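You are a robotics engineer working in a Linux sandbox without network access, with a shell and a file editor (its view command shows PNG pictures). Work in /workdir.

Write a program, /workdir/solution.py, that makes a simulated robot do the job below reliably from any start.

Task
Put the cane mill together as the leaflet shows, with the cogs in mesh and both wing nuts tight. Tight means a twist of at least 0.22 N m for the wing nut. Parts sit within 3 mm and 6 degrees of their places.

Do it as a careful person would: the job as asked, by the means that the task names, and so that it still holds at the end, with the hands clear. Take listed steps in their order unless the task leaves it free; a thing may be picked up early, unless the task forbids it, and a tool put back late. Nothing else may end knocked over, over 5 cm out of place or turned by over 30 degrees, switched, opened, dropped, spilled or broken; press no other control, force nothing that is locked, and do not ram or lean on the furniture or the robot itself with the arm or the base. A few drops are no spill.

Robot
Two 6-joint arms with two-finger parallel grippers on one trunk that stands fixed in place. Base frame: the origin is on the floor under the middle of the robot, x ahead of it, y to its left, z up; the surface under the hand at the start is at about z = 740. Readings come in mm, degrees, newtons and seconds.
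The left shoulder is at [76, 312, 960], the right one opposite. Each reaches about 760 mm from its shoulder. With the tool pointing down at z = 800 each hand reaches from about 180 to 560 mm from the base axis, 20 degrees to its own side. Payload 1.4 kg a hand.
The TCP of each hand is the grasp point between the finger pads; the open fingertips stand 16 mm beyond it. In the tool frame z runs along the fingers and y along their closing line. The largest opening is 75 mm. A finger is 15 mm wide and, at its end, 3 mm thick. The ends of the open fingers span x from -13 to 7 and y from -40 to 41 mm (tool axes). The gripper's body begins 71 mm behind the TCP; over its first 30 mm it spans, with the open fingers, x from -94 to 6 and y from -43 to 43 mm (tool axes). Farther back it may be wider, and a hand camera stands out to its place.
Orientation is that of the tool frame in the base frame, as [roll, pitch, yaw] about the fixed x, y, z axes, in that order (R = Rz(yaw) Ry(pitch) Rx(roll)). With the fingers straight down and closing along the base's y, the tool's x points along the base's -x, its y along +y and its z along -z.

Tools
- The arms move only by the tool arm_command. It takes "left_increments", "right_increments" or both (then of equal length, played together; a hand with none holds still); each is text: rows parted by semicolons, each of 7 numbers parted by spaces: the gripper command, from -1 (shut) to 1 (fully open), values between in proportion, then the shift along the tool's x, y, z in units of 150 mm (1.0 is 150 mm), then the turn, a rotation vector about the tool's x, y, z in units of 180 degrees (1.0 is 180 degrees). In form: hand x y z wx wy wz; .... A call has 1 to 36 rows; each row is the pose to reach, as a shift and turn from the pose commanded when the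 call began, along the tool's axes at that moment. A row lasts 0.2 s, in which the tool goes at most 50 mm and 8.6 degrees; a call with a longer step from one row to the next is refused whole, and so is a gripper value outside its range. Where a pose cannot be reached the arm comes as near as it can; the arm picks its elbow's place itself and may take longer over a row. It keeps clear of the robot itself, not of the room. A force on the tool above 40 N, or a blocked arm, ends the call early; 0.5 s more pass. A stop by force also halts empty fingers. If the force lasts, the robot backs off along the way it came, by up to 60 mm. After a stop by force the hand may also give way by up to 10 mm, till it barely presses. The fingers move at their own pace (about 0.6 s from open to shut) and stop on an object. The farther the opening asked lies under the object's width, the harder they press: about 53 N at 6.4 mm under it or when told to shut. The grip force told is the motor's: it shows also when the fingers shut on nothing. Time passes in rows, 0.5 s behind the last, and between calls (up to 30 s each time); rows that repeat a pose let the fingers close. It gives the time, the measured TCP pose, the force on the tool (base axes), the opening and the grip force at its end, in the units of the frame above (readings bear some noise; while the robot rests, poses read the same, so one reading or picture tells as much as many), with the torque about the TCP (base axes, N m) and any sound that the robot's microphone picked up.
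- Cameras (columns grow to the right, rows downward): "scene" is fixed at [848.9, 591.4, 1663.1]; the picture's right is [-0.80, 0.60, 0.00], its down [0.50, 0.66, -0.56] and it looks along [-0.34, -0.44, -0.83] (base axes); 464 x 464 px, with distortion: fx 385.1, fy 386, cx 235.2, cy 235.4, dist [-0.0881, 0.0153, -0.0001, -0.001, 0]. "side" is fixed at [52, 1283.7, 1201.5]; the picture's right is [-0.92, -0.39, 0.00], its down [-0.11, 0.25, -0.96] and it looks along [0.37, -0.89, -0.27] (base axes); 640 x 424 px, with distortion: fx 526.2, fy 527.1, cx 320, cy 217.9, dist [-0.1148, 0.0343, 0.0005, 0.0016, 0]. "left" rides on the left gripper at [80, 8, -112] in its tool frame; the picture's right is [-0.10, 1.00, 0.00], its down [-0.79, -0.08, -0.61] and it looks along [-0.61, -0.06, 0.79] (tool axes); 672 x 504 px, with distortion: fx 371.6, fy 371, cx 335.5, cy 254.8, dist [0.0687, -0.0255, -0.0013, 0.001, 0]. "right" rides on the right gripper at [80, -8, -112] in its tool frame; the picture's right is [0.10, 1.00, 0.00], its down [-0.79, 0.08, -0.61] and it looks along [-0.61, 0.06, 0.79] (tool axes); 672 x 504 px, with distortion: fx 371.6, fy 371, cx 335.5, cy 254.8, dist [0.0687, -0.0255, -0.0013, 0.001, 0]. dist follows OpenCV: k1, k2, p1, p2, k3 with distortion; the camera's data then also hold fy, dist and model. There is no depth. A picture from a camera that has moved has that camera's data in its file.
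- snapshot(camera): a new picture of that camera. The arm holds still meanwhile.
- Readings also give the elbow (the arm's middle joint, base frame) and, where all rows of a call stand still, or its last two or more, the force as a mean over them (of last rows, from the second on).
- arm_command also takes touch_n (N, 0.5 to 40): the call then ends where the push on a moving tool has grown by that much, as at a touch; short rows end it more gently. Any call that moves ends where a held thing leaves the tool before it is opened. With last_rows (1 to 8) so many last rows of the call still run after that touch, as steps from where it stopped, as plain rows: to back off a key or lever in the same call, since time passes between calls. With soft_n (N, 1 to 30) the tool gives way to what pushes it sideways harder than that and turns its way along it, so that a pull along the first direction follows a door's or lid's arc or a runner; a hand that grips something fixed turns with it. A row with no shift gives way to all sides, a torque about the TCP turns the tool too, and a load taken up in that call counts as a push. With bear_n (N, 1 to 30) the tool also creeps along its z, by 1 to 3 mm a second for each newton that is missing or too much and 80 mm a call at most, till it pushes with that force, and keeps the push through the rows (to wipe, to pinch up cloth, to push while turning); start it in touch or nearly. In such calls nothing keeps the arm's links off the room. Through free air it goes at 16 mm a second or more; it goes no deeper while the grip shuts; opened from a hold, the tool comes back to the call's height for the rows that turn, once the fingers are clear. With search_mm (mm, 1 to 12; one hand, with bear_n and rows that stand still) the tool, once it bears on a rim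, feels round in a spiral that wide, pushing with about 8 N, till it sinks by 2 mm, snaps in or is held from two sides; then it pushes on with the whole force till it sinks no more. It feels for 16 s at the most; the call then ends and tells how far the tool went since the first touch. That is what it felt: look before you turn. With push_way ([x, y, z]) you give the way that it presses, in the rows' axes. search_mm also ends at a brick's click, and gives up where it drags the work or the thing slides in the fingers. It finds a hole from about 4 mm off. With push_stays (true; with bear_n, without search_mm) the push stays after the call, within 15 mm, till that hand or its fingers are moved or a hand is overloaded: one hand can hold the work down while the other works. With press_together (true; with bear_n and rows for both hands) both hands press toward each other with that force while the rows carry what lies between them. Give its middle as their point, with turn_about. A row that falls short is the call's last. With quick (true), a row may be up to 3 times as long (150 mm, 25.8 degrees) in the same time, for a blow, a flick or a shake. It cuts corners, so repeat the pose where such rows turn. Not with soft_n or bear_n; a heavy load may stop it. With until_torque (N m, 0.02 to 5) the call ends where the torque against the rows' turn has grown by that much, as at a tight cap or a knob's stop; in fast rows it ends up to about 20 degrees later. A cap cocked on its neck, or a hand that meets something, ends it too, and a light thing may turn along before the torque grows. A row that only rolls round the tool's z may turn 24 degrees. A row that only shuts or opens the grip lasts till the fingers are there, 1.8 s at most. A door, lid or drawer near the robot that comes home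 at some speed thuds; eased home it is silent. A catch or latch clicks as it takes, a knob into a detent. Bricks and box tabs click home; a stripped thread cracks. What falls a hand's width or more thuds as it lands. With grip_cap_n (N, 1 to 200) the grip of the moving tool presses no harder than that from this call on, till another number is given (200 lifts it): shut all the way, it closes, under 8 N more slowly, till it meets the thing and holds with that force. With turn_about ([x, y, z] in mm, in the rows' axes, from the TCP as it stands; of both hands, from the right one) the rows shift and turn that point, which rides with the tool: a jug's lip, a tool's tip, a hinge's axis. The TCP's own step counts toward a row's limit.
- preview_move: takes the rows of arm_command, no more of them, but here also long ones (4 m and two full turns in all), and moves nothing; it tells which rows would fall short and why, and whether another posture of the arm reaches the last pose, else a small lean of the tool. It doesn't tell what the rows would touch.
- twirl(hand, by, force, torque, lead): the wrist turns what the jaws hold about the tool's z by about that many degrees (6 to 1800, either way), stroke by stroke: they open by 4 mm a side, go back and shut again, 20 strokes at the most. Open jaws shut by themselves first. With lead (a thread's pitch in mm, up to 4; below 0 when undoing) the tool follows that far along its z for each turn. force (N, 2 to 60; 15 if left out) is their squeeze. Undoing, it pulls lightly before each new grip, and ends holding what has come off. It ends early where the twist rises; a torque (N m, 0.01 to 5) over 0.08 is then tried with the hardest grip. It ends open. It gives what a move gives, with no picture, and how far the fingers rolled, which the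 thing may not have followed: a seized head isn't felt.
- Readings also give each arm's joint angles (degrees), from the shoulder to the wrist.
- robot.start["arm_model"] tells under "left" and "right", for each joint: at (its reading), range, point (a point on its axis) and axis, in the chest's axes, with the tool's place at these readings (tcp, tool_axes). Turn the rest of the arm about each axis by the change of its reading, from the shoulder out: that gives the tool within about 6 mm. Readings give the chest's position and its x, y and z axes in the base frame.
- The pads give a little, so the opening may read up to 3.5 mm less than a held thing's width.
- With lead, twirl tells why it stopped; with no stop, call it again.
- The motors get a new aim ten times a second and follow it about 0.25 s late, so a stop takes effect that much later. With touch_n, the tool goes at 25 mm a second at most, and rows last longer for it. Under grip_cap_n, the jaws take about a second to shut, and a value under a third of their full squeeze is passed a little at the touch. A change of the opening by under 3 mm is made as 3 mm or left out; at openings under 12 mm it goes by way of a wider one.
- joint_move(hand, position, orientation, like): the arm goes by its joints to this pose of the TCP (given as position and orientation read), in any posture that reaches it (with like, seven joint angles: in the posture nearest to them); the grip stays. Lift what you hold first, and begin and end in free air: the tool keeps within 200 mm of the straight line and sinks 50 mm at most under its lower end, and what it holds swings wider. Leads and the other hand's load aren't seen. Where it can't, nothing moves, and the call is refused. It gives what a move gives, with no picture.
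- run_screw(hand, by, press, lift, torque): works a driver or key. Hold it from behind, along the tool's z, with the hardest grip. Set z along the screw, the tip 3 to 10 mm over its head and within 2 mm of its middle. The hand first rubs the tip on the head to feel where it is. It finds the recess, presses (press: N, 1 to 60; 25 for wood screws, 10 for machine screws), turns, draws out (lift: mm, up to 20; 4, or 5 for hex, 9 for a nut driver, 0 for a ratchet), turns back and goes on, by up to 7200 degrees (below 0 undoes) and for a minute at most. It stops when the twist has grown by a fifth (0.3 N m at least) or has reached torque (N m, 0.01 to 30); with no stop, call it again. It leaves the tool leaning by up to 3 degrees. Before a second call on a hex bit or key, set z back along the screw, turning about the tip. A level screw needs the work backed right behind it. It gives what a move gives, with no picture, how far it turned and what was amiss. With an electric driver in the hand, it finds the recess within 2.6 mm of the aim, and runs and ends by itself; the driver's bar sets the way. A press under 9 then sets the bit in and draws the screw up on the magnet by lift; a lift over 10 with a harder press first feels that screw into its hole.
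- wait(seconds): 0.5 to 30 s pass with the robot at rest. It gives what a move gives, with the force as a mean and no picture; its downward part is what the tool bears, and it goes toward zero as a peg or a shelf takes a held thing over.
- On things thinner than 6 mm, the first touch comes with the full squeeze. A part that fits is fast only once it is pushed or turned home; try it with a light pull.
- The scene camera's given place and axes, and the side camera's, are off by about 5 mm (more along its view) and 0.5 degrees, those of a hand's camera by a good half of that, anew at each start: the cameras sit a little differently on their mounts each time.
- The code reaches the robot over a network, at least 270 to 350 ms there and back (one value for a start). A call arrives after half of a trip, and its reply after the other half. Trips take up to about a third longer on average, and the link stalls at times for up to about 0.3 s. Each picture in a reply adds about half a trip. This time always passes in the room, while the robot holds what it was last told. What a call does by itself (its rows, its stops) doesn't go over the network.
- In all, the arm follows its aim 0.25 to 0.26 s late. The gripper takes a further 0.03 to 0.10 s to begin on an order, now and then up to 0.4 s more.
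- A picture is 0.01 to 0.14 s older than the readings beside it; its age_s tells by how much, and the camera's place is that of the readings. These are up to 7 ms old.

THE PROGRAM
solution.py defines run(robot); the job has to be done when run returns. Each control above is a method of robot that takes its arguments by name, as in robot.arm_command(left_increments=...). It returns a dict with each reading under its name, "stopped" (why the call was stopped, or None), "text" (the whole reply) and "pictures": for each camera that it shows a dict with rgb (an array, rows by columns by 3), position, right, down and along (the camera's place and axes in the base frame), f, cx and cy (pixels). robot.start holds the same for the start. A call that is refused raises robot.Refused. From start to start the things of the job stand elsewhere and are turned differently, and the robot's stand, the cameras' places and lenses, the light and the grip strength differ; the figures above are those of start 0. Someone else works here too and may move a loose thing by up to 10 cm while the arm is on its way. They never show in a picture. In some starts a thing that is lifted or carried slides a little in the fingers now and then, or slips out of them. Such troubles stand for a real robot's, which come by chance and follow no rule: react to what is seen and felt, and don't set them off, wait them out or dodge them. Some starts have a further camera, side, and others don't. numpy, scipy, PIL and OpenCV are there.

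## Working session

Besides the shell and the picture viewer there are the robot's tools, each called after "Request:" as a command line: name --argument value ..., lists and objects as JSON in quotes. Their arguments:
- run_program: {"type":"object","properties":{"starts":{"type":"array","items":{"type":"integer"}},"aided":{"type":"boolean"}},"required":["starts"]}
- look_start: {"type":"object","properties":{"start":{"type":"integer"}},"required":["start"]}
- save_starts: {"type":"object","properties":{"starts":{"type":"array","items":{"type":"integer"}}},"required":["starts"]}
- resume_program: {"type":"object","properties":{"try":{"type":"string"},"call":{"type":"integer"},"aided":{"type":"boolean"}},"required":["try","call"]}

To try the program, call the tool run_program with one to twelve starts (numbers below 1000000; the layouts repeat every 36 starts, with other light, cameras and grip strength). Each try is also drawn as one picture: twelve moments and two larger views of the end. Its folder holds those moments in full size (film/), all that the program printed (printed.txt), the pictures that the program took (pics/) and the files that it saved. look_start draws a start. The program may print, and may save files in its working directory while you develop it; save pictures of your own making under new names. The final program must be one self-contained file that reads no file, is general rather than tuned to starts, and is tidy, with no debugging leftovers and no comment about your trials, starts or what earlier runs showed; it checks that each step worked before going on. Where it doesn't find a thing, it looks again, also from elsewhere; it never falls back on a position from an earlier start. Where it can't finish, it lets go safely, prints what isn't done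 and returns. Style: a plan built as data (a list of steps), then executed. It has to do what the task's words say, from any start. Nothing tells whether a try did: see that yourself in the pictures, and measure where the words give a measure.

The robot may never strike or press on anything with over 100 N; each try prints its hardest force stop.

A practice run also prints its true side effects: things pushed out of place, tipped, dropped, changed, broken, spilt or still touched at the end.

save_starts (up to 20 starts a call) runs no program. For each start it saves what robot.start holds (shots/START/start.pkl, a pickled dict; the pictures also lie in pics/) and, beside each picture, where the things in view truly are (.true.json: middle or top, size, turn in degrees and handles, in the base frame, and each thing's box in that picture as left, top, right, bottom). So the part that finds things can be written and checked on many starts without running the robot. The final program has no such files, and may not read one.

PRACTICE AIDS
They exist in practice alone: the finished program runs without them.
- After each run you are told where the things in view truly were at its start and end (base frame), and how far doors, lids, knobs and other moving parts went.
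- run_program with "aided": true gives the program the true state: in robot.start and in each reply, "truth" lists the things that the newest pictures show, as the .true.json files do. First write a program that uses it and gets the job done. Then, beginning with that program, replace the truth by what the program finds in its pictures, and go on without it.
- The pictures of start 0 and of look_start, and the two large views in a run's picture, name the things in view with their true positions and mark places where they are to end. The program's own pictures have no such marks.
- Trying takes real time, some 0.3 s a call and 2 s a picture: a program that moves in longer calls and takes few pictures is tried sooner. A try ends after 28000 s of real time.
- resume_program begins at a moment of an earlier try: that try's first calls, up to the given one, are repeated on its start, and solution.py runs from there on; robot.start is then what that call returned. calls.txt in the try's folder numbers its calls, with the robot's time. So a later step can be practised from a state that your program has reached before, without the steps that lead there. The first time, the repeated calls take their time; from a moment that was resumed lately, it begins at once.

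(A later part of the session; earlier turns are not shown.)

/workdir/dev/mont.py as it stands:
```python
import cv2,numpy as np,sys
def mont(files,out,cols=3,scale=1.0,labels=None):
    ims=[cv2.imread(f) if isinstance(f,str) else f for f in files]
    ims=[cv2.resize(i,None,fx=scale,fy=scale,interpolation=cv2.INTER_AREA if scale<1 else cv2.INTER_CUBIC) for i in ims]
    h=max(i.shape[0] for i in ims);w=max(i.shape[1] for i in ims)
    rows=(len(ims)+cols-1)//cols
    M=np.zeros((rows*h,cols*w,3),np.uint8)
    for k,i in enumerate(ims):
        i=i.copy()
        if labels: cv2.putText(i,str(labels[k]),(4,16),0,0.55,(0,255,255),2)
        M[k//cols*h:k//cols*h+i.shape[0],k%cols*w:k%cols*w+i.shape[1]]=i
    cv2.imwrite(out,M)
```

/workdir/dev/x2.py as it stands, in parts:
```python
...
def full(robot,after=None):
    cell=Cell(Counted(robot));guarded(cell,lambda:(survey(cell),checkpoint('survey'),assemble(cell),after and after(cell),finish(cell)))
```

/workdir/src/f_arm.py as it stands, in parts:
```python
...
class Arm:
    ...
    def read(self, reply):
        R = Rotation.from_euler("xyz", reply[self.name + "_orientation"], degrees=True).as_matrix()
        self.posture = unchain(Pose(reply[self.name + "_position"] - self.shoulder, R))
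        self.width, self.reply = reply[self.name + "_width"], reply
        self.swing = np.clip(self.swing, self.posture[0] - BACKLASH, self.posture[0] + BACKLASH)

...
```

```bash
cd /workdir; ls -la; ls -la src dev; wc -l src/*; cat solution.py; cat dev/x2.py; cat dev/lib.py; cat dev/harness.py
```

```text
total 40
drwxr-xr-x  9 agent agent 4096 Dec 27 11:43 .
drwxr-xr-x 22 root  root  4096 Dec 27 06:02 ..
drwxr-xr-x  4 agent agent 4096 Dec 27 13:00 dev
drwxr-xr-x  2 agent agent 4096 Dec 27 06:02 pics
drwxr-xr-x 77 agent agent 4096 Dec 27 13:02 runs
drwxr-xr-x 38 agent agent 4096 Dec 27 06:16 shots
-rw-r--r--  1 agent agent  296 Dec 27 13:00 solution.py
drwxr-xr-x  2 agent agent 4096 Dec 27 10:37 src
drwxr-xr-x  2 agent agent 4096 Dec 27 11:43 src_024
drwxr-xr-x  3 agent agent 4096 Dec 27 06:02 start0
dev:
total 113028
drwxr-xr-x 4 agent agent     4096 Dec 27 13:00 .
drwxr-xr-x 9 agent agent     4096 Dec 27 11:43 ..
-rw-r--r-- 1 agent agent    16379 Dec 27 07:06 S5.pkl
drwxr-xr-x 2 agent agent     4096 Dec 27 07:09 __pycache__
-rw-r--r-- 1 agent agent      759 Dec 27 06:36 an1.py
-rw-r--r-- 1 agent agent      468 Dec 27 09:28 an2.py
-rw-r--r-- 1 agent agent     1671 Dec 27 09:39 an3.py
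-rw-r--r-- 1 agent agent      534 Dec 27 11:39 an4.py
-rw-r--r-- 1 agent agent     1236 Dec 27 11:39 an5.py
-rw-r--r-- 1 agent agent      581 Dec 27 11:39 an6.py
-rw-r--r-- 1 agent agent     9954 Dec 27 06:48 bed.pkl
-rw-r--r-- 1 agent agent     1722 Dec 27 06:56 beds0.pkl
-rw-r--r-- 1 agent agent  1163453 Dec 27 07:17 col.pkl
-rw-r--r-- 1 agent agent      260 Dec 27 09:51 ed.py
-rw-r--r-- 1 agent agent     1354 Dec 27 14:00 fake.py
-rw-r--r-- 1 agent agent     2440 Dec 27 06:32 fitarm.py
-rw-r--r-- 1 agent agent     1491 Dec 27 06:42 fitbed.py
-rw-r--r-- 1 agent agent     1473 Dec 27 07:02 fitfinger.py
-rw-r--r-- 1 agent agent      579 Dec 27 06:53 fitfinger0.py
-rw-r--r-- 1 agent agent     1160 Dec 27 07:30 fitnut.py
-rw-r--r-- 1 agent agent     1838 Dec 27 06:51 fitparts.py
-rw-r--r-- 1 agent agent     1530 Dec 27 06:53 fitparts2.py
-rw-r--r-- 1 agent agent     1621 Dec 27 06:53 fitparts3.py
-rw-r--r-- 1 agent agent     1462 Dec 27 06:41 frame5.py
-rw-r--r-- 1 agent agent     5281 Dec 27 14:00 harness.py
-rw-r--r-- 1 agent agent     1978 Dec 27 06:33 kin0.py
-rw-r--r-- 1 agent agent      482 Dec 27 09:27 lg.py
-rw-r--r-- 1 agent agent     4893 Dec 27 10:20 lib.py
-rw-r--r-- 1 agent agent   767763 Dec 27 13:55 m0.png
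-rw-r--r-- 1 agent agent   767550 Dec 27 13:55 m1.png
-rw-r--r-- 1 agent agent  7086065 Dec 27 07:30 m2.png
-rw-r--r-- 1 agent agent      630 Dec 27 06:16 mont.py
-rw-r--r-- 1 agent agent     4034 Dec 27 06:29 sba.py
drwxr-xr-x 2 agent agent     4096 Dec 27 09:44 src_v1
-rw-r--r-- 1 agent agent      673 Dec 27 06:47 t1.py
-rw-r--r-- 1 agent agent     1009 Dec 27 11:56 t2.py
-rw-r--r-- 1 agent agent     1079 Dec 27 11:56 t3.py
-rw-r--r-- 1 agent agent     1643 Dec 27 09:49 t4.py
-rw-r--r-- 1 agent agent     1318 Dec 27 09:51 t5.py
-rw-r--r-- 1 agent agent     1383 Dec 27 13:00 t6.py
-rw-r--r-- 1 agent agent     1034 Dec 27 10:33 t7.py
-rw-r--r-- 1 agent agent      733 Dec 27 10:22 t8.py
-rw-r--r-- 1 agent agent     1344 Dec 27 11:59 t9.py
-rw-r--r-- 1 agent agent 52868216 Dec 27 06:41 views5.pkl
-rw-r--r-- 1 agent agent 52868182 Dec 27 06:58 views5t.pkl
-rw-r--r-- 1 agent agent      632 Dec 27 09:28 vw.py
-rw-r--r-- 1 agent agent     1551 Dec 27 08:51 x1.py
-rw-r--r-- 1 agent agent     1280 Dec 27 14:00 x2.py
-rw-r--r-- 1 agent agent     1784 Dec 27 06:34 xp.py

src:
total 148
drwxr-xr-x 2 agent agent  4096 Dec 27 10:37 .
drwxr-xr-x 9 agent agent  4096 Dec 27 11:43 ..
-rw-r--r-- 1 agent agent  2875 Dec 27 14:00 a_head.py
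-rw-r--r-- 1 agent agent  8339 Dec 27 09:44 b_solids.py
-rw-r--r-- 1 agent agent  6668 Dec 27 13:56 c_models.py
-rw-r--r-- 1 agent agent  9587 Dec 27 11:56 d_vision.py
-rw-r--r-- 1 agent agent  5066 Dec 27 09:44 e_fit.py
-rw-r--r-- 1 agent agent 18324 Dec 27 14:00 f_arm.py
-rw-r--r-- 1 agent agent  6064 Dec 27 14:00 g_find.py
-rw-r--r-- 1 agent agent 12309 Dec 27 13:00 h_cell.py
-rw-r--r-- 1 agent agent 10211 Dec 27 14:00 i_survey.py
-rw-r--r-- 1 agent agent  7595 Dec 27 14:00 j_grasp.py
-rw-r--r-- 1 agent agent  6819 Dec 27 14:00 k_put.py
-rw-r--r-- 1 agent agent  6811 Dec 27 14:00 l_relay.py
-rw-r--r-- 1 agent agent  4703 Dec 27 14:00 m_nut.py
-rw-r--r-- 1 agent agent  4343 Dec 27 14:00 y_plan.py
   103 src/a_head.py
   163 src/b_solids.py
   122 src/c_models.py
   186 src/d_vision.py
    96 src/e_fit.py
   338 src/f_arm.py
   104 src/g_find.py
   228 src/h_cell.py
   196 src/i_survey.py
   161 src/j_grasp.py
   139 src/k_put.py
   135 src/l_relay.py
   105 src/m_nut.py
    83 src/y_plan.py
  2159 total
exec(open('/workdir/dev/lib.py').read());exec(open('/workdir/dev/harness.py').read());exec(open('/workdir/dev/x2.py').read())
def run(robot):
    cell,M=restore(robot,f'/workdir/runs/024_start{start_no()}/cp_guide.pkl')
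    guarded(cell,lambda:(steps(cell,'beam'),strip_test(cell),finish(cell)))
STEP={s.name:s for s in PLAN}
def steps(cell,first=None,last=None):
    N=[s.name for s in PLAN]
    for step in PLAN[N.index(first) if first else 0:N.index(last)+1 if last else None]:
        if step.name in cell.built:continue
        say(step.name);carry_out(cell,step);checkpoint(step.name)
def strip_test(cell):
    global TIGHT,note
    TIGHT=1.3;n0=note;seen=[]
    def note(what,*a):
        n0(what,*a)
        if what=='twist':seen.append(1);print('      ',[l for l in cell.arms['left'].reply['text'].split('\n') if not l.startswith(('left_','right_','chest','t:','left joints','right joints'))])
        if what=='nut' and seen:raise Trouble('test over')
    try:tighten(cell,STEP['left wing nut tight'])
    except Trouble as t:say(t)
    cell.arms['left'].slacken(58);cell.arms['left'].slide(cell.arms['left'].tool.shifted(UP*35),50,learn=False)
def finish(cell):
    free_hands(cell)
    for a in cell.arms.values():cell.park(a)
_carry=carry_out
def carry_out(cell,step):
    if max(r.reply['t'] for r in cell.arms.values())>LIMIT:raise Trouble('practice time is up')
    _carry(cell,step)
LIMIT=2300
def full(robot,after=None):
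    cell=Cell(Counted(robot));guarded(cell,lambda:(survey(cell),checkpoint('survey'),assemble(cell),after and after(cell),finish(cell)))
"""loads the source pieces as one namespace"""
import glob,sys,os
os.environ.setdefault('OPENBLAS_NUM_THREADS','1')
for _f in sorted(glob.glob('/workdir/src/[a-y]_*.py')): exec(compile(open(_f).read(),_f,'exec'),globals())
sys.path.insert(0,'/workdir/dev')
import pickle
from mont import mont
np.set_printoptions(suppress=True,linewidth=200,precision=2)
def overlay(view,things,scene=None,s=2,crop=None,cols=None,pad=25,size=None):
    allp=[]
    for t in things:
        p,tn,w=visible_edges(view,t,scene or things)
        allp.append(view.project(t.pose(p))[0])
    if crop=='auto':
        a=np.vstack(allp) if sum(map(len,allp)) else np.array([[300,200.]]);c=(a.min(0)+a.max(0))/2;r=(a.max(0)-a.min(0)).max()/2+pad;crop=(c[0]-r,c[1]-r,c[0]+r,c[1]+r)
    x0,y0,x1,y1=crop or (0,0,*view.size)
    if size: s=size/(x1-x0)
    M=np.array([[s,0,-x0*s],[0,s,-y0*s]],float)
    im=cv2.warpAffine(np.ascontiguousarray(view.rgb[:,:,::-1]),M,(int(round((x1-x0)*s)),int(round((y1-y0)*s))),flags=cv2.INTER_CUBIC)
    for k,uv in enumerate(allp):
        for u in uv: cv2.circle(im,tuple(int(v) for v in (u-[x0,y0])*s*16),16,(cols or [(255,0,255),(255,255,0),(0,255,255)])[k%len(cols or 'abc')],-1,cv2.LINE_AA,4)
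    return im
def dimfit(views,build,D,free,cams=None,reaches=(4,3,2,1.5,1,1,.8,.8),prior=3.0,camsig=(1,.2),verbose=True,poses=None):
    """build(D)->list of things (or build(D,i) per view); fits D[free] and camera poses"""
    P0=[v.pose for v in views];D0=dict(D);n=len(free);nc=len(views) if cams else 0
    for reach in reaches:
        T=build(D);Td=[build({**D,k:D[k]+1e-3}) for k in free]
        H=np.zeros((n+6*nc,)*2);g=np.zeros(n+6*nc);res=[]
        for i,v in enumerate(views):
            Ti=T[i] if isinstance(T[0],list) else T;Tdi=[x[i] if isinstance(T[0],list) else x for x in Td]
            for j,t in enumerate(Ti):
                if getattr(t,'passive',False):continue
                p,tn,w=t.model.edges(t.pose.inv()(v.pose.p));k=w>0;P=t.pose(p);k[k]=v.shows(P[k],Ti)
                if k.sum()<3:continue
                uv,nn,off,conf=match_edges(v,P[k],tn[k]@t.pose.R.T,reach);sl=edge_slopes(v,P[k],nn)
                J=np.zeros((k.sum(),n+6*nc))
                for a,x in enumerate(Tdi):
                    p2=x[j].pose(x[j].model.edges(x[j].pose.inv()(v.pose.p))[0])
                    if len(p2)==len(P):
                        d=(p2[k]-P[k])/1e-3
                        if len(d) and abs(d).max()<20:J[:,a]=(d*sl).sum(1)
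                if cams:J[:,n+6*i:n+6*i+6]=-step_slopes(sl,P[k],v.pose.p)
                W=w[k]*conf/(1+(off/(0.5*reach))**2)**2/0.5**2
                H+=J.T@(J*W[:,None]);g+=J.T@(W*off);res.append(off[conf>.5])
        pw=np.r_[np.full(n,prior**-2.),np.tile([camsig[0]**-2.]*3+[camsig[1]**-2.]*3,nc)]
        e=np.r_[[D[k]-D0[k] for k in free],np.ravel([v.pose.minus(p) for v,p in zip(views,P0)][:nc])]
        H+=np.diag(pw);d=np.linalg.solve(H,g-pw*e)
        for a,k in enumerate(free):D[k]+=d[a]
        for i in range(nc):views[i].pose=views[i].pose.nudged(d[n+6*i:n+6*i+6])
    sd=np.sqrt(np.diag(np.linalg.inv(H)))
    if verbose:print('med|res|',np.median(abs(np.concatenate(res))).round(3),' '.join(f'{k}={D[k]:.2f}({s:.2f})' for k,s in zip(free,sd)))
    return D
import json
def load(run):
    d=glob.glob(f'/workdir/runs/{run}')[0];D=pickle.load(open(d+'/log.pkl','rb'));D['dir']=d
    D['views']=[e for e in D['log'] if e['k']=='view'];D['moves']=[e for e in D['log'] if e['k']=='move']
    fs=sorted((f for f in glob.glob(d+'/pics/*.png') if not os.path.basename(f).startswith('000') and ('left' in f or 'right' in f)),key=lambda f:int(os.path.basename(f).split('_')[0]))
    for e,f in zip(D['views'][::-1],fs[::-1]):e['file']=f
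    return D
def getview(D,e):
    f=e['file'];p=json.load(open(f[:-3]+'json'));p['rgb']=cv2.imread(f)[:,:,::-1]
    v=View(p);v.pose=Pose(e['p'],e['R']);v.screens=[(hand_model(round(e['width'])),Pose(*e['mount']).inv(),1.5)];return v
def things_of(L): return [Thing(k,Pose(p,R)) for k,p,R in L if k in MODELS]
NAMES={'brass bush':'bush','long drive roller':'drive roller','side roller':'side roller','mill post':'post','green top beam':'beam','cane guide':'guide','juice strainer':'strainer','red crank':'crank','crank grip':'grip'}
def truth(s,bed=None):
    T=json.load(open(f'/workdir/shots/{s%36}/pics/000_scene.true.json'));T=T.get('things',T);out=[]
    W=(bed@upright(520,40,774,-90).inv()) if bed else Pose()
    for t in T:
        k=NAMES[t['name']];p=upright(*t['centre'][:2],t['foot_top_z'][0],t['yaw'])
        if k=='crank':p=p@upright(-57.5,0,0)
        out.append(Thing(k,W@p))
    R=[t for t in out if t.kind=='drive roller']
    if R: out.append(Thing('rack',R[0].pose@upright(0,0,-6,90)))
    return out
def survey_views(D):
    V=[]
    for e in D['views']:
        v=getview(D,e)
        if abs(v.on_level([[336,120]],774)[0][1])>220:V.append(v)
    return V
"""logging around the source pieces; exec'd into the solution namespace"""
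import time,pickle,traceback,sys
LOG=[];T0=time.time()
_send,_snap=Arm.send,Arm.snapshot
def send(self,commands,opening=None,**o):
    q0=self.posture;r=_send(self,commands,opening,**o)
    p=self.reply;n=self.name
    LOG.append(dict(k='move',arm=n,t=p['t'],rows=len(commands),q0=q0,q=self.posture,sent=self.sent,ways=self.ways.copy(),bias=self.bias.copy(),band=self.band.copy(),width=self.width,held=self.held and self.held.kind,tool=self.tool.p,toolR=self.tool.R,
      force=p.get(n+'_mean force',p[n+'_wrist_force']),moment=p[n+'_moment'],text=[l for l in p['text'].split('\n') if not l.startswith(('left_','right_','chest','t:','left joints','right joints'))],caller=[f.name for f in traceback.extract_stack(limit=5)[:-1]],call=self.robot.n))
    for k in p:
        if 'reach' in k or 'sound' in k or 'heard' in k: print('!!',k,p[k])
    if r:print('      stopped',r[:90],[v for k,v in p.items() if 'first touch' in k])
    return r
def snapshot(self):
    v=_snap(self)
    for e in [e for e in LOG if 'view' in e][:-20]:freeze(e)
    LOG.append(dict(k='view',arm=self.name,view=v,q=self.posture,width=self.width,call=self.robot.n,t=self.reply['t'],mount=(self.mount.p,self.mount.R),p0=(v.pose.p,v.pose.R),caller=[f.name for f in traceback.extract_stack(limit=5)[:-1]]));return v
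def freeze(e):
    v=e.pop('view');e.update(p=v.pose.p,R=v.pose.R,things=getattr(v,'things',None))
Arm.send,Arm.snapshot=send,snapshot
class Counted:
    def __init__(s,r):s.r=r;s.n=0;s.start=r.start;s.Refused=r.Refused
    def __getattr__(s,k):
        f=getattr(s.r,k)
        def g(**a):
            s.n+=1;return f(**a)
        return g
def dump(cell):
    out=[]
    for e in LOG:
        e=dict(e)
        if 'view' in e:freeze(e)
        out.append(e)
    pickle.dump(dict(log=out,arms={n:dict(errors=a.errors) for n,a in cell.arms.items()},things=[(t.kind,t.pose.p,t.pose.R) for t in cell.things],bed=cell.bed and (cell.bed.pose.p,cell.bed.pose.R)),open('log.pkl','wb'))
    print('real',round(time.time()-T0),'cpu',round(time.process_time()),'MB',__import__('resource').getrusage(0).ru_maxrss//1000)

_fit=fit
def fit(views,things,scene,spreads,reaches,rider=None):
    r=_fit(views,things,scene,spreads,reaches,rider)
    for v in views:
        d=dict(getattr(v,'td',{}));d.update({id(t):(t.kind,t.pose.p,t.pose.R) for t in things});v.td=d;v.things=list(d.values())
    return r
def say(*a):print(*[np.round(x,1) if isinstance(x,(np.ndarray,float,np.floating)) else x for x in a])
def _pk(v):return ('P',v.p,v.R) if isinstance(v,Pose) else v
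def _up(v):return Pose(v[1],v[2]) if isinstance(v,tuple) and v and isinstance(v[0],str) and v[0]=='P' else v
def save(cell,name,**more):
    T=cell.things;A={n:{k:_pk(v) for k,v in a.__dict__.items() if k not in('robot','reply','held','first_picture')}|{'held':T.index(a.held) if a.held else None} for n,a in cell.arms.items()}
    pickle.dump(dict(call=cell.robot.n,built={k:T.index(t) for k,t in cell.built.items()},things=[{k:_pk(v) for k,v in t.__dict__.items() if k!='model' and not isinstance(v,Thing)} for t in T],arms=A,more={k:_pk(v) for k,v in more.items()}),open(f'cp_{name}.pkl','wb'))
def restore(robot,path):
    S=pickle.load(open(glob.glob(path)[0],'rb'));robot=Counted(robot);robot.n=S['call'];c=Cell.__new__(Cell);c.robot=robot;c.dice=np.random.default_rng(1);c.things=[];c.missing=[];c.arms={}
    for d in S['things']:
        t=Thing(d['kind'],None);t.__dict__.update({k:_up(v) for k,v in d.items()});c.things.append(t)
    c.bed=c.things[0];c.built={k:c.things[i] for k,i in S['built'].items()}
    for n,d in S['arms'].items():
        a=c.arms[n]=Arm.__new__(Arm);a.span=0;a.swing=0.;a.__dict__.update({k:_up(v) for k,v in d.items()});a.robot=robot;a.held=None if d['held'] is None else c.things[d['held']];a.read(robot.start);a.first_picture=getattr(a,'first_picture',None) or json.load(open(os.path.dirname(glob.glob(path)[0])+f'/pics/000_{n}.json'))|{'rgb':np.zeros((504,672,3),np.uint8)};a.span=a.span or a.width
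    return c,{k:_up(v) for k,v in S['more'].items()}
_print=print
def print(*a):
    with open('notes.txt','a') as f:_print(*a,file=f)
CELL=[]
def note(what,*a):
    cell=CELL[0];B=cell.bed.pose.R if cell.bed else np.eye(3);out=[]
    for x in a:
        if isinstance(x,Pose):
            arm=[r for r in cell.arms.values() if r.held][0];d=(arm.tool@arm.grasp).minus(x);out+=[np.r_[d[:3]@B],np.r_[d[3:]@B],'F',np.array(arm.reply[arm.name+'_wrist_force'])]
        elif isinstance(x,np.ndarray):out.append(x)
        elif isinstance(x,tuple):out+=[round(float(y),2) for y in x]
        else:out.append(x)
    say('   ',cell.robot.n,round(max(r.reply['t'] for r in cell.arms.values())),what,*out)
_cinit=Cell.__init__
def cinit(self,robot):_cinit(self,robot);CELL[:]=[self]
Cell.__init__=cinit
_restore=restore
def restore(robot,path):
    c,M=_restore(robot,path);CELL[:]=[c];return c,M
def checkpoint(name,**more):save(CELL[0],name.replace(' ','_'),**more)
def guarded(cell,f):
    try:f()
    except Trouble as t:say('TROUBLE',t,cell.robot.n)
    except Exception:print(traceback.format_exc())
    finally:dump(cell)
def start_no():
    import re;m=re.search(r'start(\d+)',os.getcwd());return int(m.group(1)) if m else -1
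```

```bash
cd /workdir; cat > solution.py <<'E'
exec(open('/workdir/dev/lib.py').read());exec(open('/workdir/dev/harness.py').read());exec(open('/workdir/dev/x2.py').read())
def run(robot):
    full(robot)
E
cat src/a_head.py src/f_arm.py
```

```text
"""Assembles the cane mill with two arms, guided by the hand cameras.

Every part has a small solid model. Fitting the models' edges to pictures gives the places of
the parts and, against the fixed bed, the errors of the arms. Lengths are mm, angles degrees.
"""
import collections
import contextlib
import functools
import itertools
from typing import Callable, NamedTuple

import cv2
import numpy as np
from scipy.linalg import block_diag
from scipy.optimize import least_squares
from scipy.sparse.csgraph import dijkstra
from scipy.spatial import ConvexHull
from scipy.spatial.transform import Rotation

cv2.setNumThreads(1)

# ---------------------------------------------------------------------------------- geometry

UP = np.array([0.0, 0.0, 1.0])


def vec(*values):
    return np.array(values, float)


def norm(v):
    return float(np.linalg.norm(v))


def wrap(angle, period=360.0):
    return (angle + period / 2) % period - period / 2


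def rot_x(angle):
    c, s = np.cos(np.radians(angle)), np.sin(np.radians(angle))
    return np.array([[1.0, 0, 0], [0, c, -s], [0, s, c]])


def rot_y(angle):
    c, s = np.cos(np.radians(angle)), np.sin(np.radians(angle))
    return np.array([[c, 0, s], [0, 1.0, 0], [-s, 0, c]])


def rot_z(angle):
    c, s = np.cos(np.radians(angle)), np.sin(np.radians(angle))
    return np.array([[c, -s, 0], [s, c, 0], [0, 0, 1.0]])


def turn(rotation_vector):
    return cv2.Rodrigues(np.radians(np.asarray(rotation_vector, float)))[0]


def turn_of(matrix):
    return Rotation.from_matrix(matrix).as_rotvec(degrees=True)


class Pose:
    """A place p and axes R; pose @ other chains two poses, pose(points) carries points."""

    def __init__(self, p=(0, 0, 0), R=np.eye(3)):
        self.p, self.R = np.array(p, float), np.array(R, float)

    def __matmul__(self, other):
        return Pose(self.p + self.R @ other.p, self.R @ other.R)

    def __call__(self, points):
        return np.asarray(points, float) @ self.R.T + self.p

    def inv(self):
        return Pose(-self.R.T @ self.p, self.R.T)

    def shifted(self, shift):
        return Pose(self.p + shift, self.R)

    def nudged(self, step):
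        """Shifted by step[:3] and turned about its own place by step[3:], in the outer axes."""
        return Pose(self.p + step[:3], turn(step[3:]) @ self.R)

    def minus(self, other):
        """The step that nudges other into this pose."""
        return np.r_[self.p - other.p, turn_of(self.R @ other.R.T)]

    def turned_about(self, point, matrix):
        return Pose(point + matrix @ (self.p - point), matrix @ self.R)

    @property
    def yaw(self):
        return float(np.degrees(np.arctan2(self.R[1, 0], self.R[0, 0])))

    @property
    def tilt(self):
        return float(np.degrees(np.arccos(np.clip(self.R[2, 2], -1, 1))))


def upright(x, y, z, yaw=0.0):
    return Pose((x, y, z), rot_z(yaw))


# ------------------------------------------------------------------------------------ an arm
# A posture is the six angles that move, counted so that both arms share one chain of links.

LINKS = np.array([[(0, 0, 0), (0, 0, 1)], [(20, 0, 0), (0, 1, 0)], [(0, 0, 264), (0, 1, 0)],
                  [(-60, 0, 245), (0, 1, 0)], [(0, 0, 73.9), (1, 0, 0)], [(0, 0, 0), (0, 0, 1)]])
FLANGE = vec(44, 0, 166.4)
LOWEST, HIGHEST = vec(-100, -80, 32, -83, -83, -113), vec(100, 112, 168, 83, 83, 113)
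STIFFNESS = np.radians([80, 80, 80, 10, 10, 10])            # N m per degree
FRICTION = vec(0.3, 1.18, 0.8, 0.64, 0.64, 0.6)             # degrees that a joint trails its command
SHOULDER, WRIST_JOINTS = vec(0, 1, 0, 0, 0, 0), vec(0, 0, 0, 1, 1, 1)
# A dying shake of the wrist, which leaves its joints where they are told to be in spite of friction.
SHAKE = np.outer([1, -0.92, 0.85, -0.77, 0.69, -0.62, 0.54, -0.39, 0], [0, 0, 0, 2.5, 1.85, 1.85])
BACKLASH = 0.11                                             # degrees that the first joint lags behind its reading
PLAY = vec(0.07, 0.05, 0.05, 0.08, 0.1, 0.1)                # degrees that no calibration explains
# An arm's errors: joint offsets, sag per N m, shift of the shoulder, shift and turn of the hand.
USUAL_ERRORS = vec(*[0] * 6, 0, 0.1, 0.1, 0.3, 0.3, 0, *[0] * 9)
ERROR_SIZES = vec(*[2.0] * 6, 0.01, 0.06, 0.06, 0.2, 0.2, 0.1, 2, 2, 2, 1.2, 1.2, 1.5, 0.2, 0.2, 0.2)


def chain(posture):
    """The joints' places and axes and the tool's pose, counted from the shoulder."""
    place, R, places, axes = np.zeros(3), np.eye(3), [], []
    for angle, (link, axis) in zip(posture, LINKS):
        place = place + R @ link
        places.append(place)
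        axes.append(R @ axis)
        R = R @ turn(axis * angle)
    return np.array(places), np.array(axes), Pose(place + R @ FLANGE, R)


def unchain(pose):
    """The posture that puts the tool at this pose; the elbow stays straight if it is too far."""
    wrist = pose.p - pose.R @ FLANGE
    swing = np.degrees(np.arctan2(wrist[1], wrist[0]))
    R = rot_z(-swing) @ pose.R
    lean, dip = np.degrees([np.arcsin(np.clip(-R[1, 2], -1, 1)), np.arctan2(R[0, 2], R[2, 2]) % (2 * np.pi)])
    roll = Pose(R=rot_x(-lean) @ rot_y(-dip) @ R).yaw
    out, _, up = vec(norm(wrist[:2]), 0, wrist[2]) - LINKS[1, 0] - rot_y(dip) @ LINKS[4, 0]
    upper, lower = norm(LINKS[2, 0]), norm(LINKS[3, 0])
    bend = np.arccos(np.clip((out ** 2 + up ** 2 - upper ** 2 - lower ** 2) / (2 * upper * lower), -1, 1))
    shoulder = np.degrees(np.arctan2(out, up) - np.arctan2(lower * np.sin(bend), upper + lower * np.cos(bend)))
    elbow = np.degrees(bend - np.arctan2(*LINKS[3, 0, ::2]))
    return vec(swing, shoulder, elbow, dip - shoulder - elbow, lean, roll)


def lever_rates(places, axes, point):
    """The point's shift per radian of each joint, which is also its torque per newton."""
    return np.cross(axes, point - places).T


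def own_weight(posture):
    """The torques that the arm's weight puts on its joints."""
    places, axes, tool = chain(posture)
    torques = np.zeros(6)
    for point, weight, joints in ((places[2], 10, 2), (places[3], 8, 3), (tool((-40, 0, -115)), 12, 6)):
        levers = point - places[:joints]
        torques[:joints] -= weight * (axes[:joints, 0] * levers[:, 1] - axes[:joints, 1] * levers[:, 0]) / 1000
    return torques


@functools.lru_cache(4000)
def aimed(heading, pitch):
    """The tool's axes with the fingers closing level and leaning by pitch toward the heading."""
    return rot_z(heading) @ rot_y(-pitch) @ np.diag([-1.0, 1, -1])


def eased(count):
    return 0.5 - 0.5 * np.cos(np.pi * np.arange(1, count + 1) / count)


class Trouble(Exception):
    """Something did not go as planned."""


class Lost(Trouble):
    """A thing is not where it was believed to be."""

    def __init__(self, thing, how):
        super().__init__(f"the {thing.kind} {how}")
        self.thing = thing


class Push(NamedTuple):
    """A force (N, base axes) at a point in the tool's frame, and a twist (N m) about the vertical."""
    force: np.ndarray = np.zeros(3)
    point: np.ndarray = np.zeros(3)
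    twist: float = 0.0


class Arm:
    """One arm: where its hand truly is, and commands that make up for its soft, sticky joints."""

    def __init__(self, robot, name):
        self.robot, self.name, self.side = robot, name, 1 if name == "left" else -1
        self.shoulder = np.round(robot.start["chest position"]) + vec(60, 300 * self.side, 0)
        self.errors, self.fix = USUAL_ERRORS.copy(), Pose()
        self.bias, self.band, self.ways = vec(0, -0.2, -0.1, -0.1, 0, 0), FRICTION.copy(), np.zeros(6)
        self.opening, self.strain, self.swing = 75.0, np.zeros(6), 0.0
        self.held, self.grasp, self.span, self.watching = None, None, 0.0, False
        self.read(robot.start)
        self.sent = self.posture.copy()
        self.first_picture = robot.start["pictures"][name]
        self.mount = chain(self.posture)[2].shifted(self.shoulder).inv() @ View(self.first_picture).pose

    def read(self, reply):
        R = Rotation.from_euler("xyz", reply[self.name + "_orientation"], degrees=True).as_matrix()
        self.posture = unchain(Pose(reply[self.name + "_position"] - self.shoulder, R))
        self.width, self.reply = reply[self.name + "_width"], reply
        self.swing = np.clip(self.swing, self.posture[0] - BACKLASH, self.posture[0] + BACKLASH)

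    def check_load(self):
        if self.held and self.width < 0.6 * self.span:
            thing, self.held = self.held, None
            thing.pose = self.tool @ self.grasp
            raise Lost(thing, "has slipped out of the fingers")

    def tool_at(self, posture, errors=None):
        """The hand's true pose when the joints read this posture."""
        offsets, sag, shift, hand = np.split(self.errors if errors is None else errors, [6, 12, 15])
        tool = chain(posture + offsets + sag * own_weight(posture + offsets))[2]
        return tool.shifted(self.shoulder + shift) @ Pose().nudged(hand) @ self.fix

    def posture_for(self, pose):
        offsets, sag, shift, hand = np.split(self.errors, [6, 12, 15])
        angles = unchain((pose @ (Pose().nudged(hand) @ self.fix).inv()).shifted(-self.shoulder - shift))
        return angles - offsets - sag * own_weight(angles - sag * own_weight(angles))

    @property
    def stand(self):
        """The posture, with the first joint where its backlash has left it."""
        return np.r_[self.swing, self.posture[1:]]

    @property
    def tool(self):
        return self.tool_at(self.stand)

    def room(self, pose):
        """How many degrees the joint nearest to its limit has left at this pose."""
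        posture = self.posture_for(pose)
        return min((posture - LOWEST).min(), (HIGHEST - posture).min())

    def give(self, posture, push):
        """How many degrees the joints give under the held thing's weight and a push."""
        places, axes, tool = chain(posture)
        torques = push.force @ lever_rates(places, axes, tool(push.point)) / 1000 + push.twist * axes[:, 2]
        if self.held:
            middle = tool(self.grasp(self.held.model.middle))
            torques += WEIGHTS.get(self.held.kind, 0.0) * lever_rates(places, axes, middle)[2] / 1000
        return torques / STIFFNESS

    def send(self, commands, opening=None, **options):
        """Plays postures as rows, adding rows where a step is too long. Returns why it stopped."""
        self.opening = self.opening if opening is None else opening
        rows, last = [], self.sent
        for command in commands:
            step = chain(command)[2].minus(chain(last)[2]) / (3 if options.get("quick") else 1)
            rows += list(np.linspace(last, command, 2 + int(max(norm(step[:3]) / 46, norm(step[3:]) / 8)))[1:])
            last = command
        for first in range(0, len(rows), 36):
            origin, lines = chain(self.sent)[2].inv(), []
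            for row in rows[first:first + 36]:
                step = origin @ chain(row)[2]
                numbers = self.opening / 37.5 - 1, *step.p / 150, *turn_of(step.R) / 180
                lines.append(" ".join(f"{number:.6f}" for number in numbers))
            reply = self.robot.arm_command(**{self.name + "_increments": ";".join(lines)}, **options)
            self.read(reply)
            self.sent = rows[first:first + 36][-1]
            broken_off = reply["stopped"] or "bear_n" in options or "out of reach" in reply["text"]
            if broken_off:
                self.get_in_step()
            self.check_load()
            if broken_off:
                return reply["stopped"] or "it fell short"
        return None

    def get_in_step(self):
        """Commands the pose in which the arm stands, after a call that has left its command unknown."""
        self.ways, self.strain = np.zeros(6), self.give(self.posture, Push())
        self.sent = np.clip(self.posture + self.bias + self.strain, LOWEST - 5, HIGHEST)
        pose = chain(self.sent)[2].shifted(self.shoulder)
        with contextlib.suppress(self.robot.Refused):
            self.read(self.robot.joint_move(
                hand=self.name, position=list(pose.p), like=self.reply[self.name + "_joint angles"],
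                orientation=list(Rotation.from_matrix(pose.R).as_euler("xyz", degrees=True))))

    def leads(self, posture, ways):
        """How far the commands have to be ahead of joints that move these ways; load adds friction."""
        return self.bias + ways * self.band * (1 + 0.075 * (own_weight(posture)[1] - 8.5) * SHOULDER)

    def follow(self, postures, push=Push(), learn=True, rest=1, **options):
        """Goes through the postures, leading each joint by its friction and by the push."""
        commands, last, moved = [], self.posture, np.zeros(6)
        lead = np.clip(self.sent - last - self.strain, self.leads(last, -1), self.leads(last, 1))
        fading = self.strain - self.give(last, push)
        for count, posture in enumerate(postures):
            self.strain = self.give(posture, push) + fading * max(0.0, 1 - (count + 1) / min(len(postures), 5))
            going = np.abs(posture - last) > 0.03
            ways = np.where(going, np.sign(posture - last), self.ways)
            lead = np.where(going, self.leads(posture, ways), lead)
            moved = np.where(ways == self.ways, moved, 0) + np.abs(posture - last) * going
            last, self.ways = np.where(going, posture, last), ways
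            commands.append(last + lead + self.strain)
            if abs(posture[0] - postures[-1][0]) > 3 * BACKLASH:
                self.swing = posture[0]
        stopped = self.send(commands + commands[-1:] * rest, **options)
        if learn and not stopped:
            self.learn(moved > 1.0)
        return stopped

    def learn(self, moved):
        """Takes note of how far the joints that have just moved trail their commands."""
        surprise = self.sent - self.strain - self.posture - self.leads(self.posture, self.ways)
        if (np.abs(surprise) > self.band + 1.5).any():
            return self.get_in_step()
        surprise = np.clip(surprise, -0.5, 0.5) * moved
        self.bias = np.clip(self.bias + 0.25 * surprise, -0.7 * FRICTION, 0.5 * FRICTION)
        self.band = np.clip(self.band + 0.2 * surprise * self.ways, 0.65 * FRICTION, 1.4 * FRICTION)

    def travel(self, corners, pace=1.0, **options):
        """Goes by the joints from corner to corner, slowing down at each."""
        postures, last = [], self.posture
        for corner in corners:
            poses = [chain(posture)[2] for posture in np.linspace(last, corner, 5)]
            steps = [b.minus(a) for a, b in zip(poses, poses[1:])]
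            length = 4 * max(max(norm(step[:3]) / 42, norm(step[3:]) / 7.5) for step in steps)
            postures += [last + share * (corner - last) for share in eased(2 + int(1.5 * length / pace))]
            last = corner
        return self.follow(postures, **options)

    def line(self, start, goal, speed):
        """The postures of a straight move at about this many mm a second."""
        step = goal.minus(start)
        count = 1 + int(max(norm(step[:3]), 3 * norm(step[3:])) / (0.2 * speed) + 0.7)
        return [self.posture_for(start.nudged(share * step)) for share in eased(count)]

    def slide(self, goal, speed=60.0, **options):
        return self.follow(self.line(self.tool_at(self.posture), goal, speed), **options)

    def arc(self, start, pivot, angle, pace):
        """The postures in which the hand goes round an upright axis at about so many degrees a second."""
        count = 2 + int(abs(angle) / (0.2 * pace))
        shares = (eased(count) + np.arange(1, count + 1) / count) / 2
        return [self.posture_for(start.turned_about(pivot, rot_z(share * angle))) for share in shares]

    def rates(self, point):
        """Per degree of each joint, the shift of a point in the tool's frame and the turn about the vertical."""
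        places, axes, tool = chain(self.posture + self.errors[:6])
        return np.vstack([np.radians(lever_rates(places, axes, tool(point))), axes[:, 2]])

    def aim(self, point, goal, within, spin_within=None):
        """Turns the wrist alone until the shoulder alone would lower the tool's point to where it is in the goal pose.

        With spin_within, it also brings the tool's turn about the vertical to that of the goal.
        """
        extra, joints = np.zeros(6), [1, 3, 4] + [5] * bool(spin_within)
        for count in range(4):
            rates, turns = self.rates(point), np.zeros(6)
            miss = np.r_[goal(point) - self.tool(point), goal.minus(self.tool)[5]]
            turns[joints] = np.linalg.solve(rates[:len(joints), joints], miss[:len(joints)])
            miss -= rates[:, 1] * miss[2] / rates[2, 1]
            if count == 3 or norm(miss[:2]) < within and abs(miss[3]) < (spin_within or np.inf):
                return norm(miss[:2])
            moving = WRIST_JOINTS * (np.abs(turns) > vec(0, 0, 0, 0.12 * within, 0.17 * within, 0.4 * (spin_within or 1)))
            wanted = self.posture + moving * np.clip(turns, -3, 3)
            self.send(wanted + self.bias + self.strain + moving * (extra + np.sign(turns) * SHAKE))
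            extra += 0.5 * moving * np.clip(wanted - self.posture, -0.5, 0.5)
            self.ways = np.zeros(6)

    def sink(self, point, height, speed=12.0, free=False):
        """Takes the tool's point to this height by the shoulder alone; free says that it will touch nothing."""
        drop = height - self.tool(point)[2]
        angle = drop / self.rates(point)[2, 1]
        again, self.ways = (self.ways == np.sign(angle) * SHOULDER).all(), np.sign(angle) * SHOULDER
        first = self.sent if again else self.posture + self.leads(self.posture, self.ways) + self.strain
        self.send([first + share * angle * SHOULDER for share in np.linspace(0, 1, 2 + int(abs(drop) / (0.2 * speed)))])
        self.learn(SHOULDER * free)

    def press(self, push):
        """Builds up this push where the hand stands."""
        more = self.give(self.posture, push) - self.strain
        self.strain = self.strain + more
        return self.send([self.sent + share * more for share in (0.25, 0.5, 0.75, 1, 1)])

    def slacken(self, opening=None):
        """Takes all force out of the command, so that no joint moves when the fingers let go."""
        self.ways, self.strain = np.zeros(6), self.give(self.posture, Push())
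        return self.send([self.posture + self.bias + self.strain] * 3, opening=opening)

    def grip(self, opening, **options):
        return self.send([self.sent] * 3, opening=opening, **options)

    def snapshot(self):
        view = View(self.robot.snapshot(camera=self.name)["pictures"][self.name])
        view.pose = self.tool @ self.mount
        view.screens = [(hand_model(round(self.width)), self.mount.inv(), 1.5)]
        return view

    def correct(self, view):
        """Takes the hand to be where its fitted view says."""
        self.fix = Pose()
        self.fix = self.tool.inv() @ view.pose @ self.mount.inv()

    def find_mount(self, view):
        """Fits the camera's place on the hand to the outline of the fingers in its picture."""
        hand, pose, screens = Thing("hand", Pose(), finger_outline(self.width)), view.pose, view.screens
        view.pose, view.screens = self.mount, []
        fit([view], [hand], [], {view: loose(3, 3, 4, 0.1, 0.1, 0.1)}, (10, 8, 6, 4, 3, 2, 1.5, 1, 1))
        self.mount, view.pose, view.screens = view.pose, pose, screens

    def balls(self, posture, opening, load=None):
        """Balls that cover the hand, what it holds (points in the tool's frame) and the forearm."""
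        places, _, tool = chain(posture + self.errors[:6] + self.errors[6:12] * own_weight(posture))
        hand = hand_balls(2 * round(opening / 2), self.side)
        if load is not None:
            hand = np.vstack([hand, np.c_[load, np.zeros(len(load))]])
        links = np.r_[np.linspace(places[2], places[3], 10), np.linspace(places[3], places[4], 4)]
        centres = np.vstack([self.tool_at(posture)(hand[:, :3]), links + self.shoulder])
        return centres, np.r_[hand[:, 3], np.full(len(links), 48)]

    def load(self):
        """Points that cover the held thing, in the tool's frame."""
        return self.grasp(self.held.model.skin(7)) if self.held else None

    def limbs(self, posture=None):
        """The hand, wrist and forearm as things that stand in the other arm's way and view."""
        posture = self.posture if posture is None else posture
        tool, (places, axes, _) = self.tool_at(posture), chain(posture + self.errors[:6])
        along = (places[3] - places[2]) / norm(places[3] - places[2])
        forearm = Pose(places[2] + self.shoulder, np.array([np.cross(axes[2], along), axes[2], along]).T)
        return [Thing("arm", tool, hand_model(round(self.width))), Thing("arm", tool, WRIST),
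                Thing("arm", forearm, FOREARM)]

    def facing(self, point, distance, pitch, swing):
        """The pose in which the camera has the point in the part of its picture that the fingers leave free."""
        R = aimed(np.degrees(np.arctan2(*(point - self.shoulder)[1::-1])) + swing, pitch)
        return Pose(point - R @ self.mount((0, -0.36 * distance, distance)), R)
```

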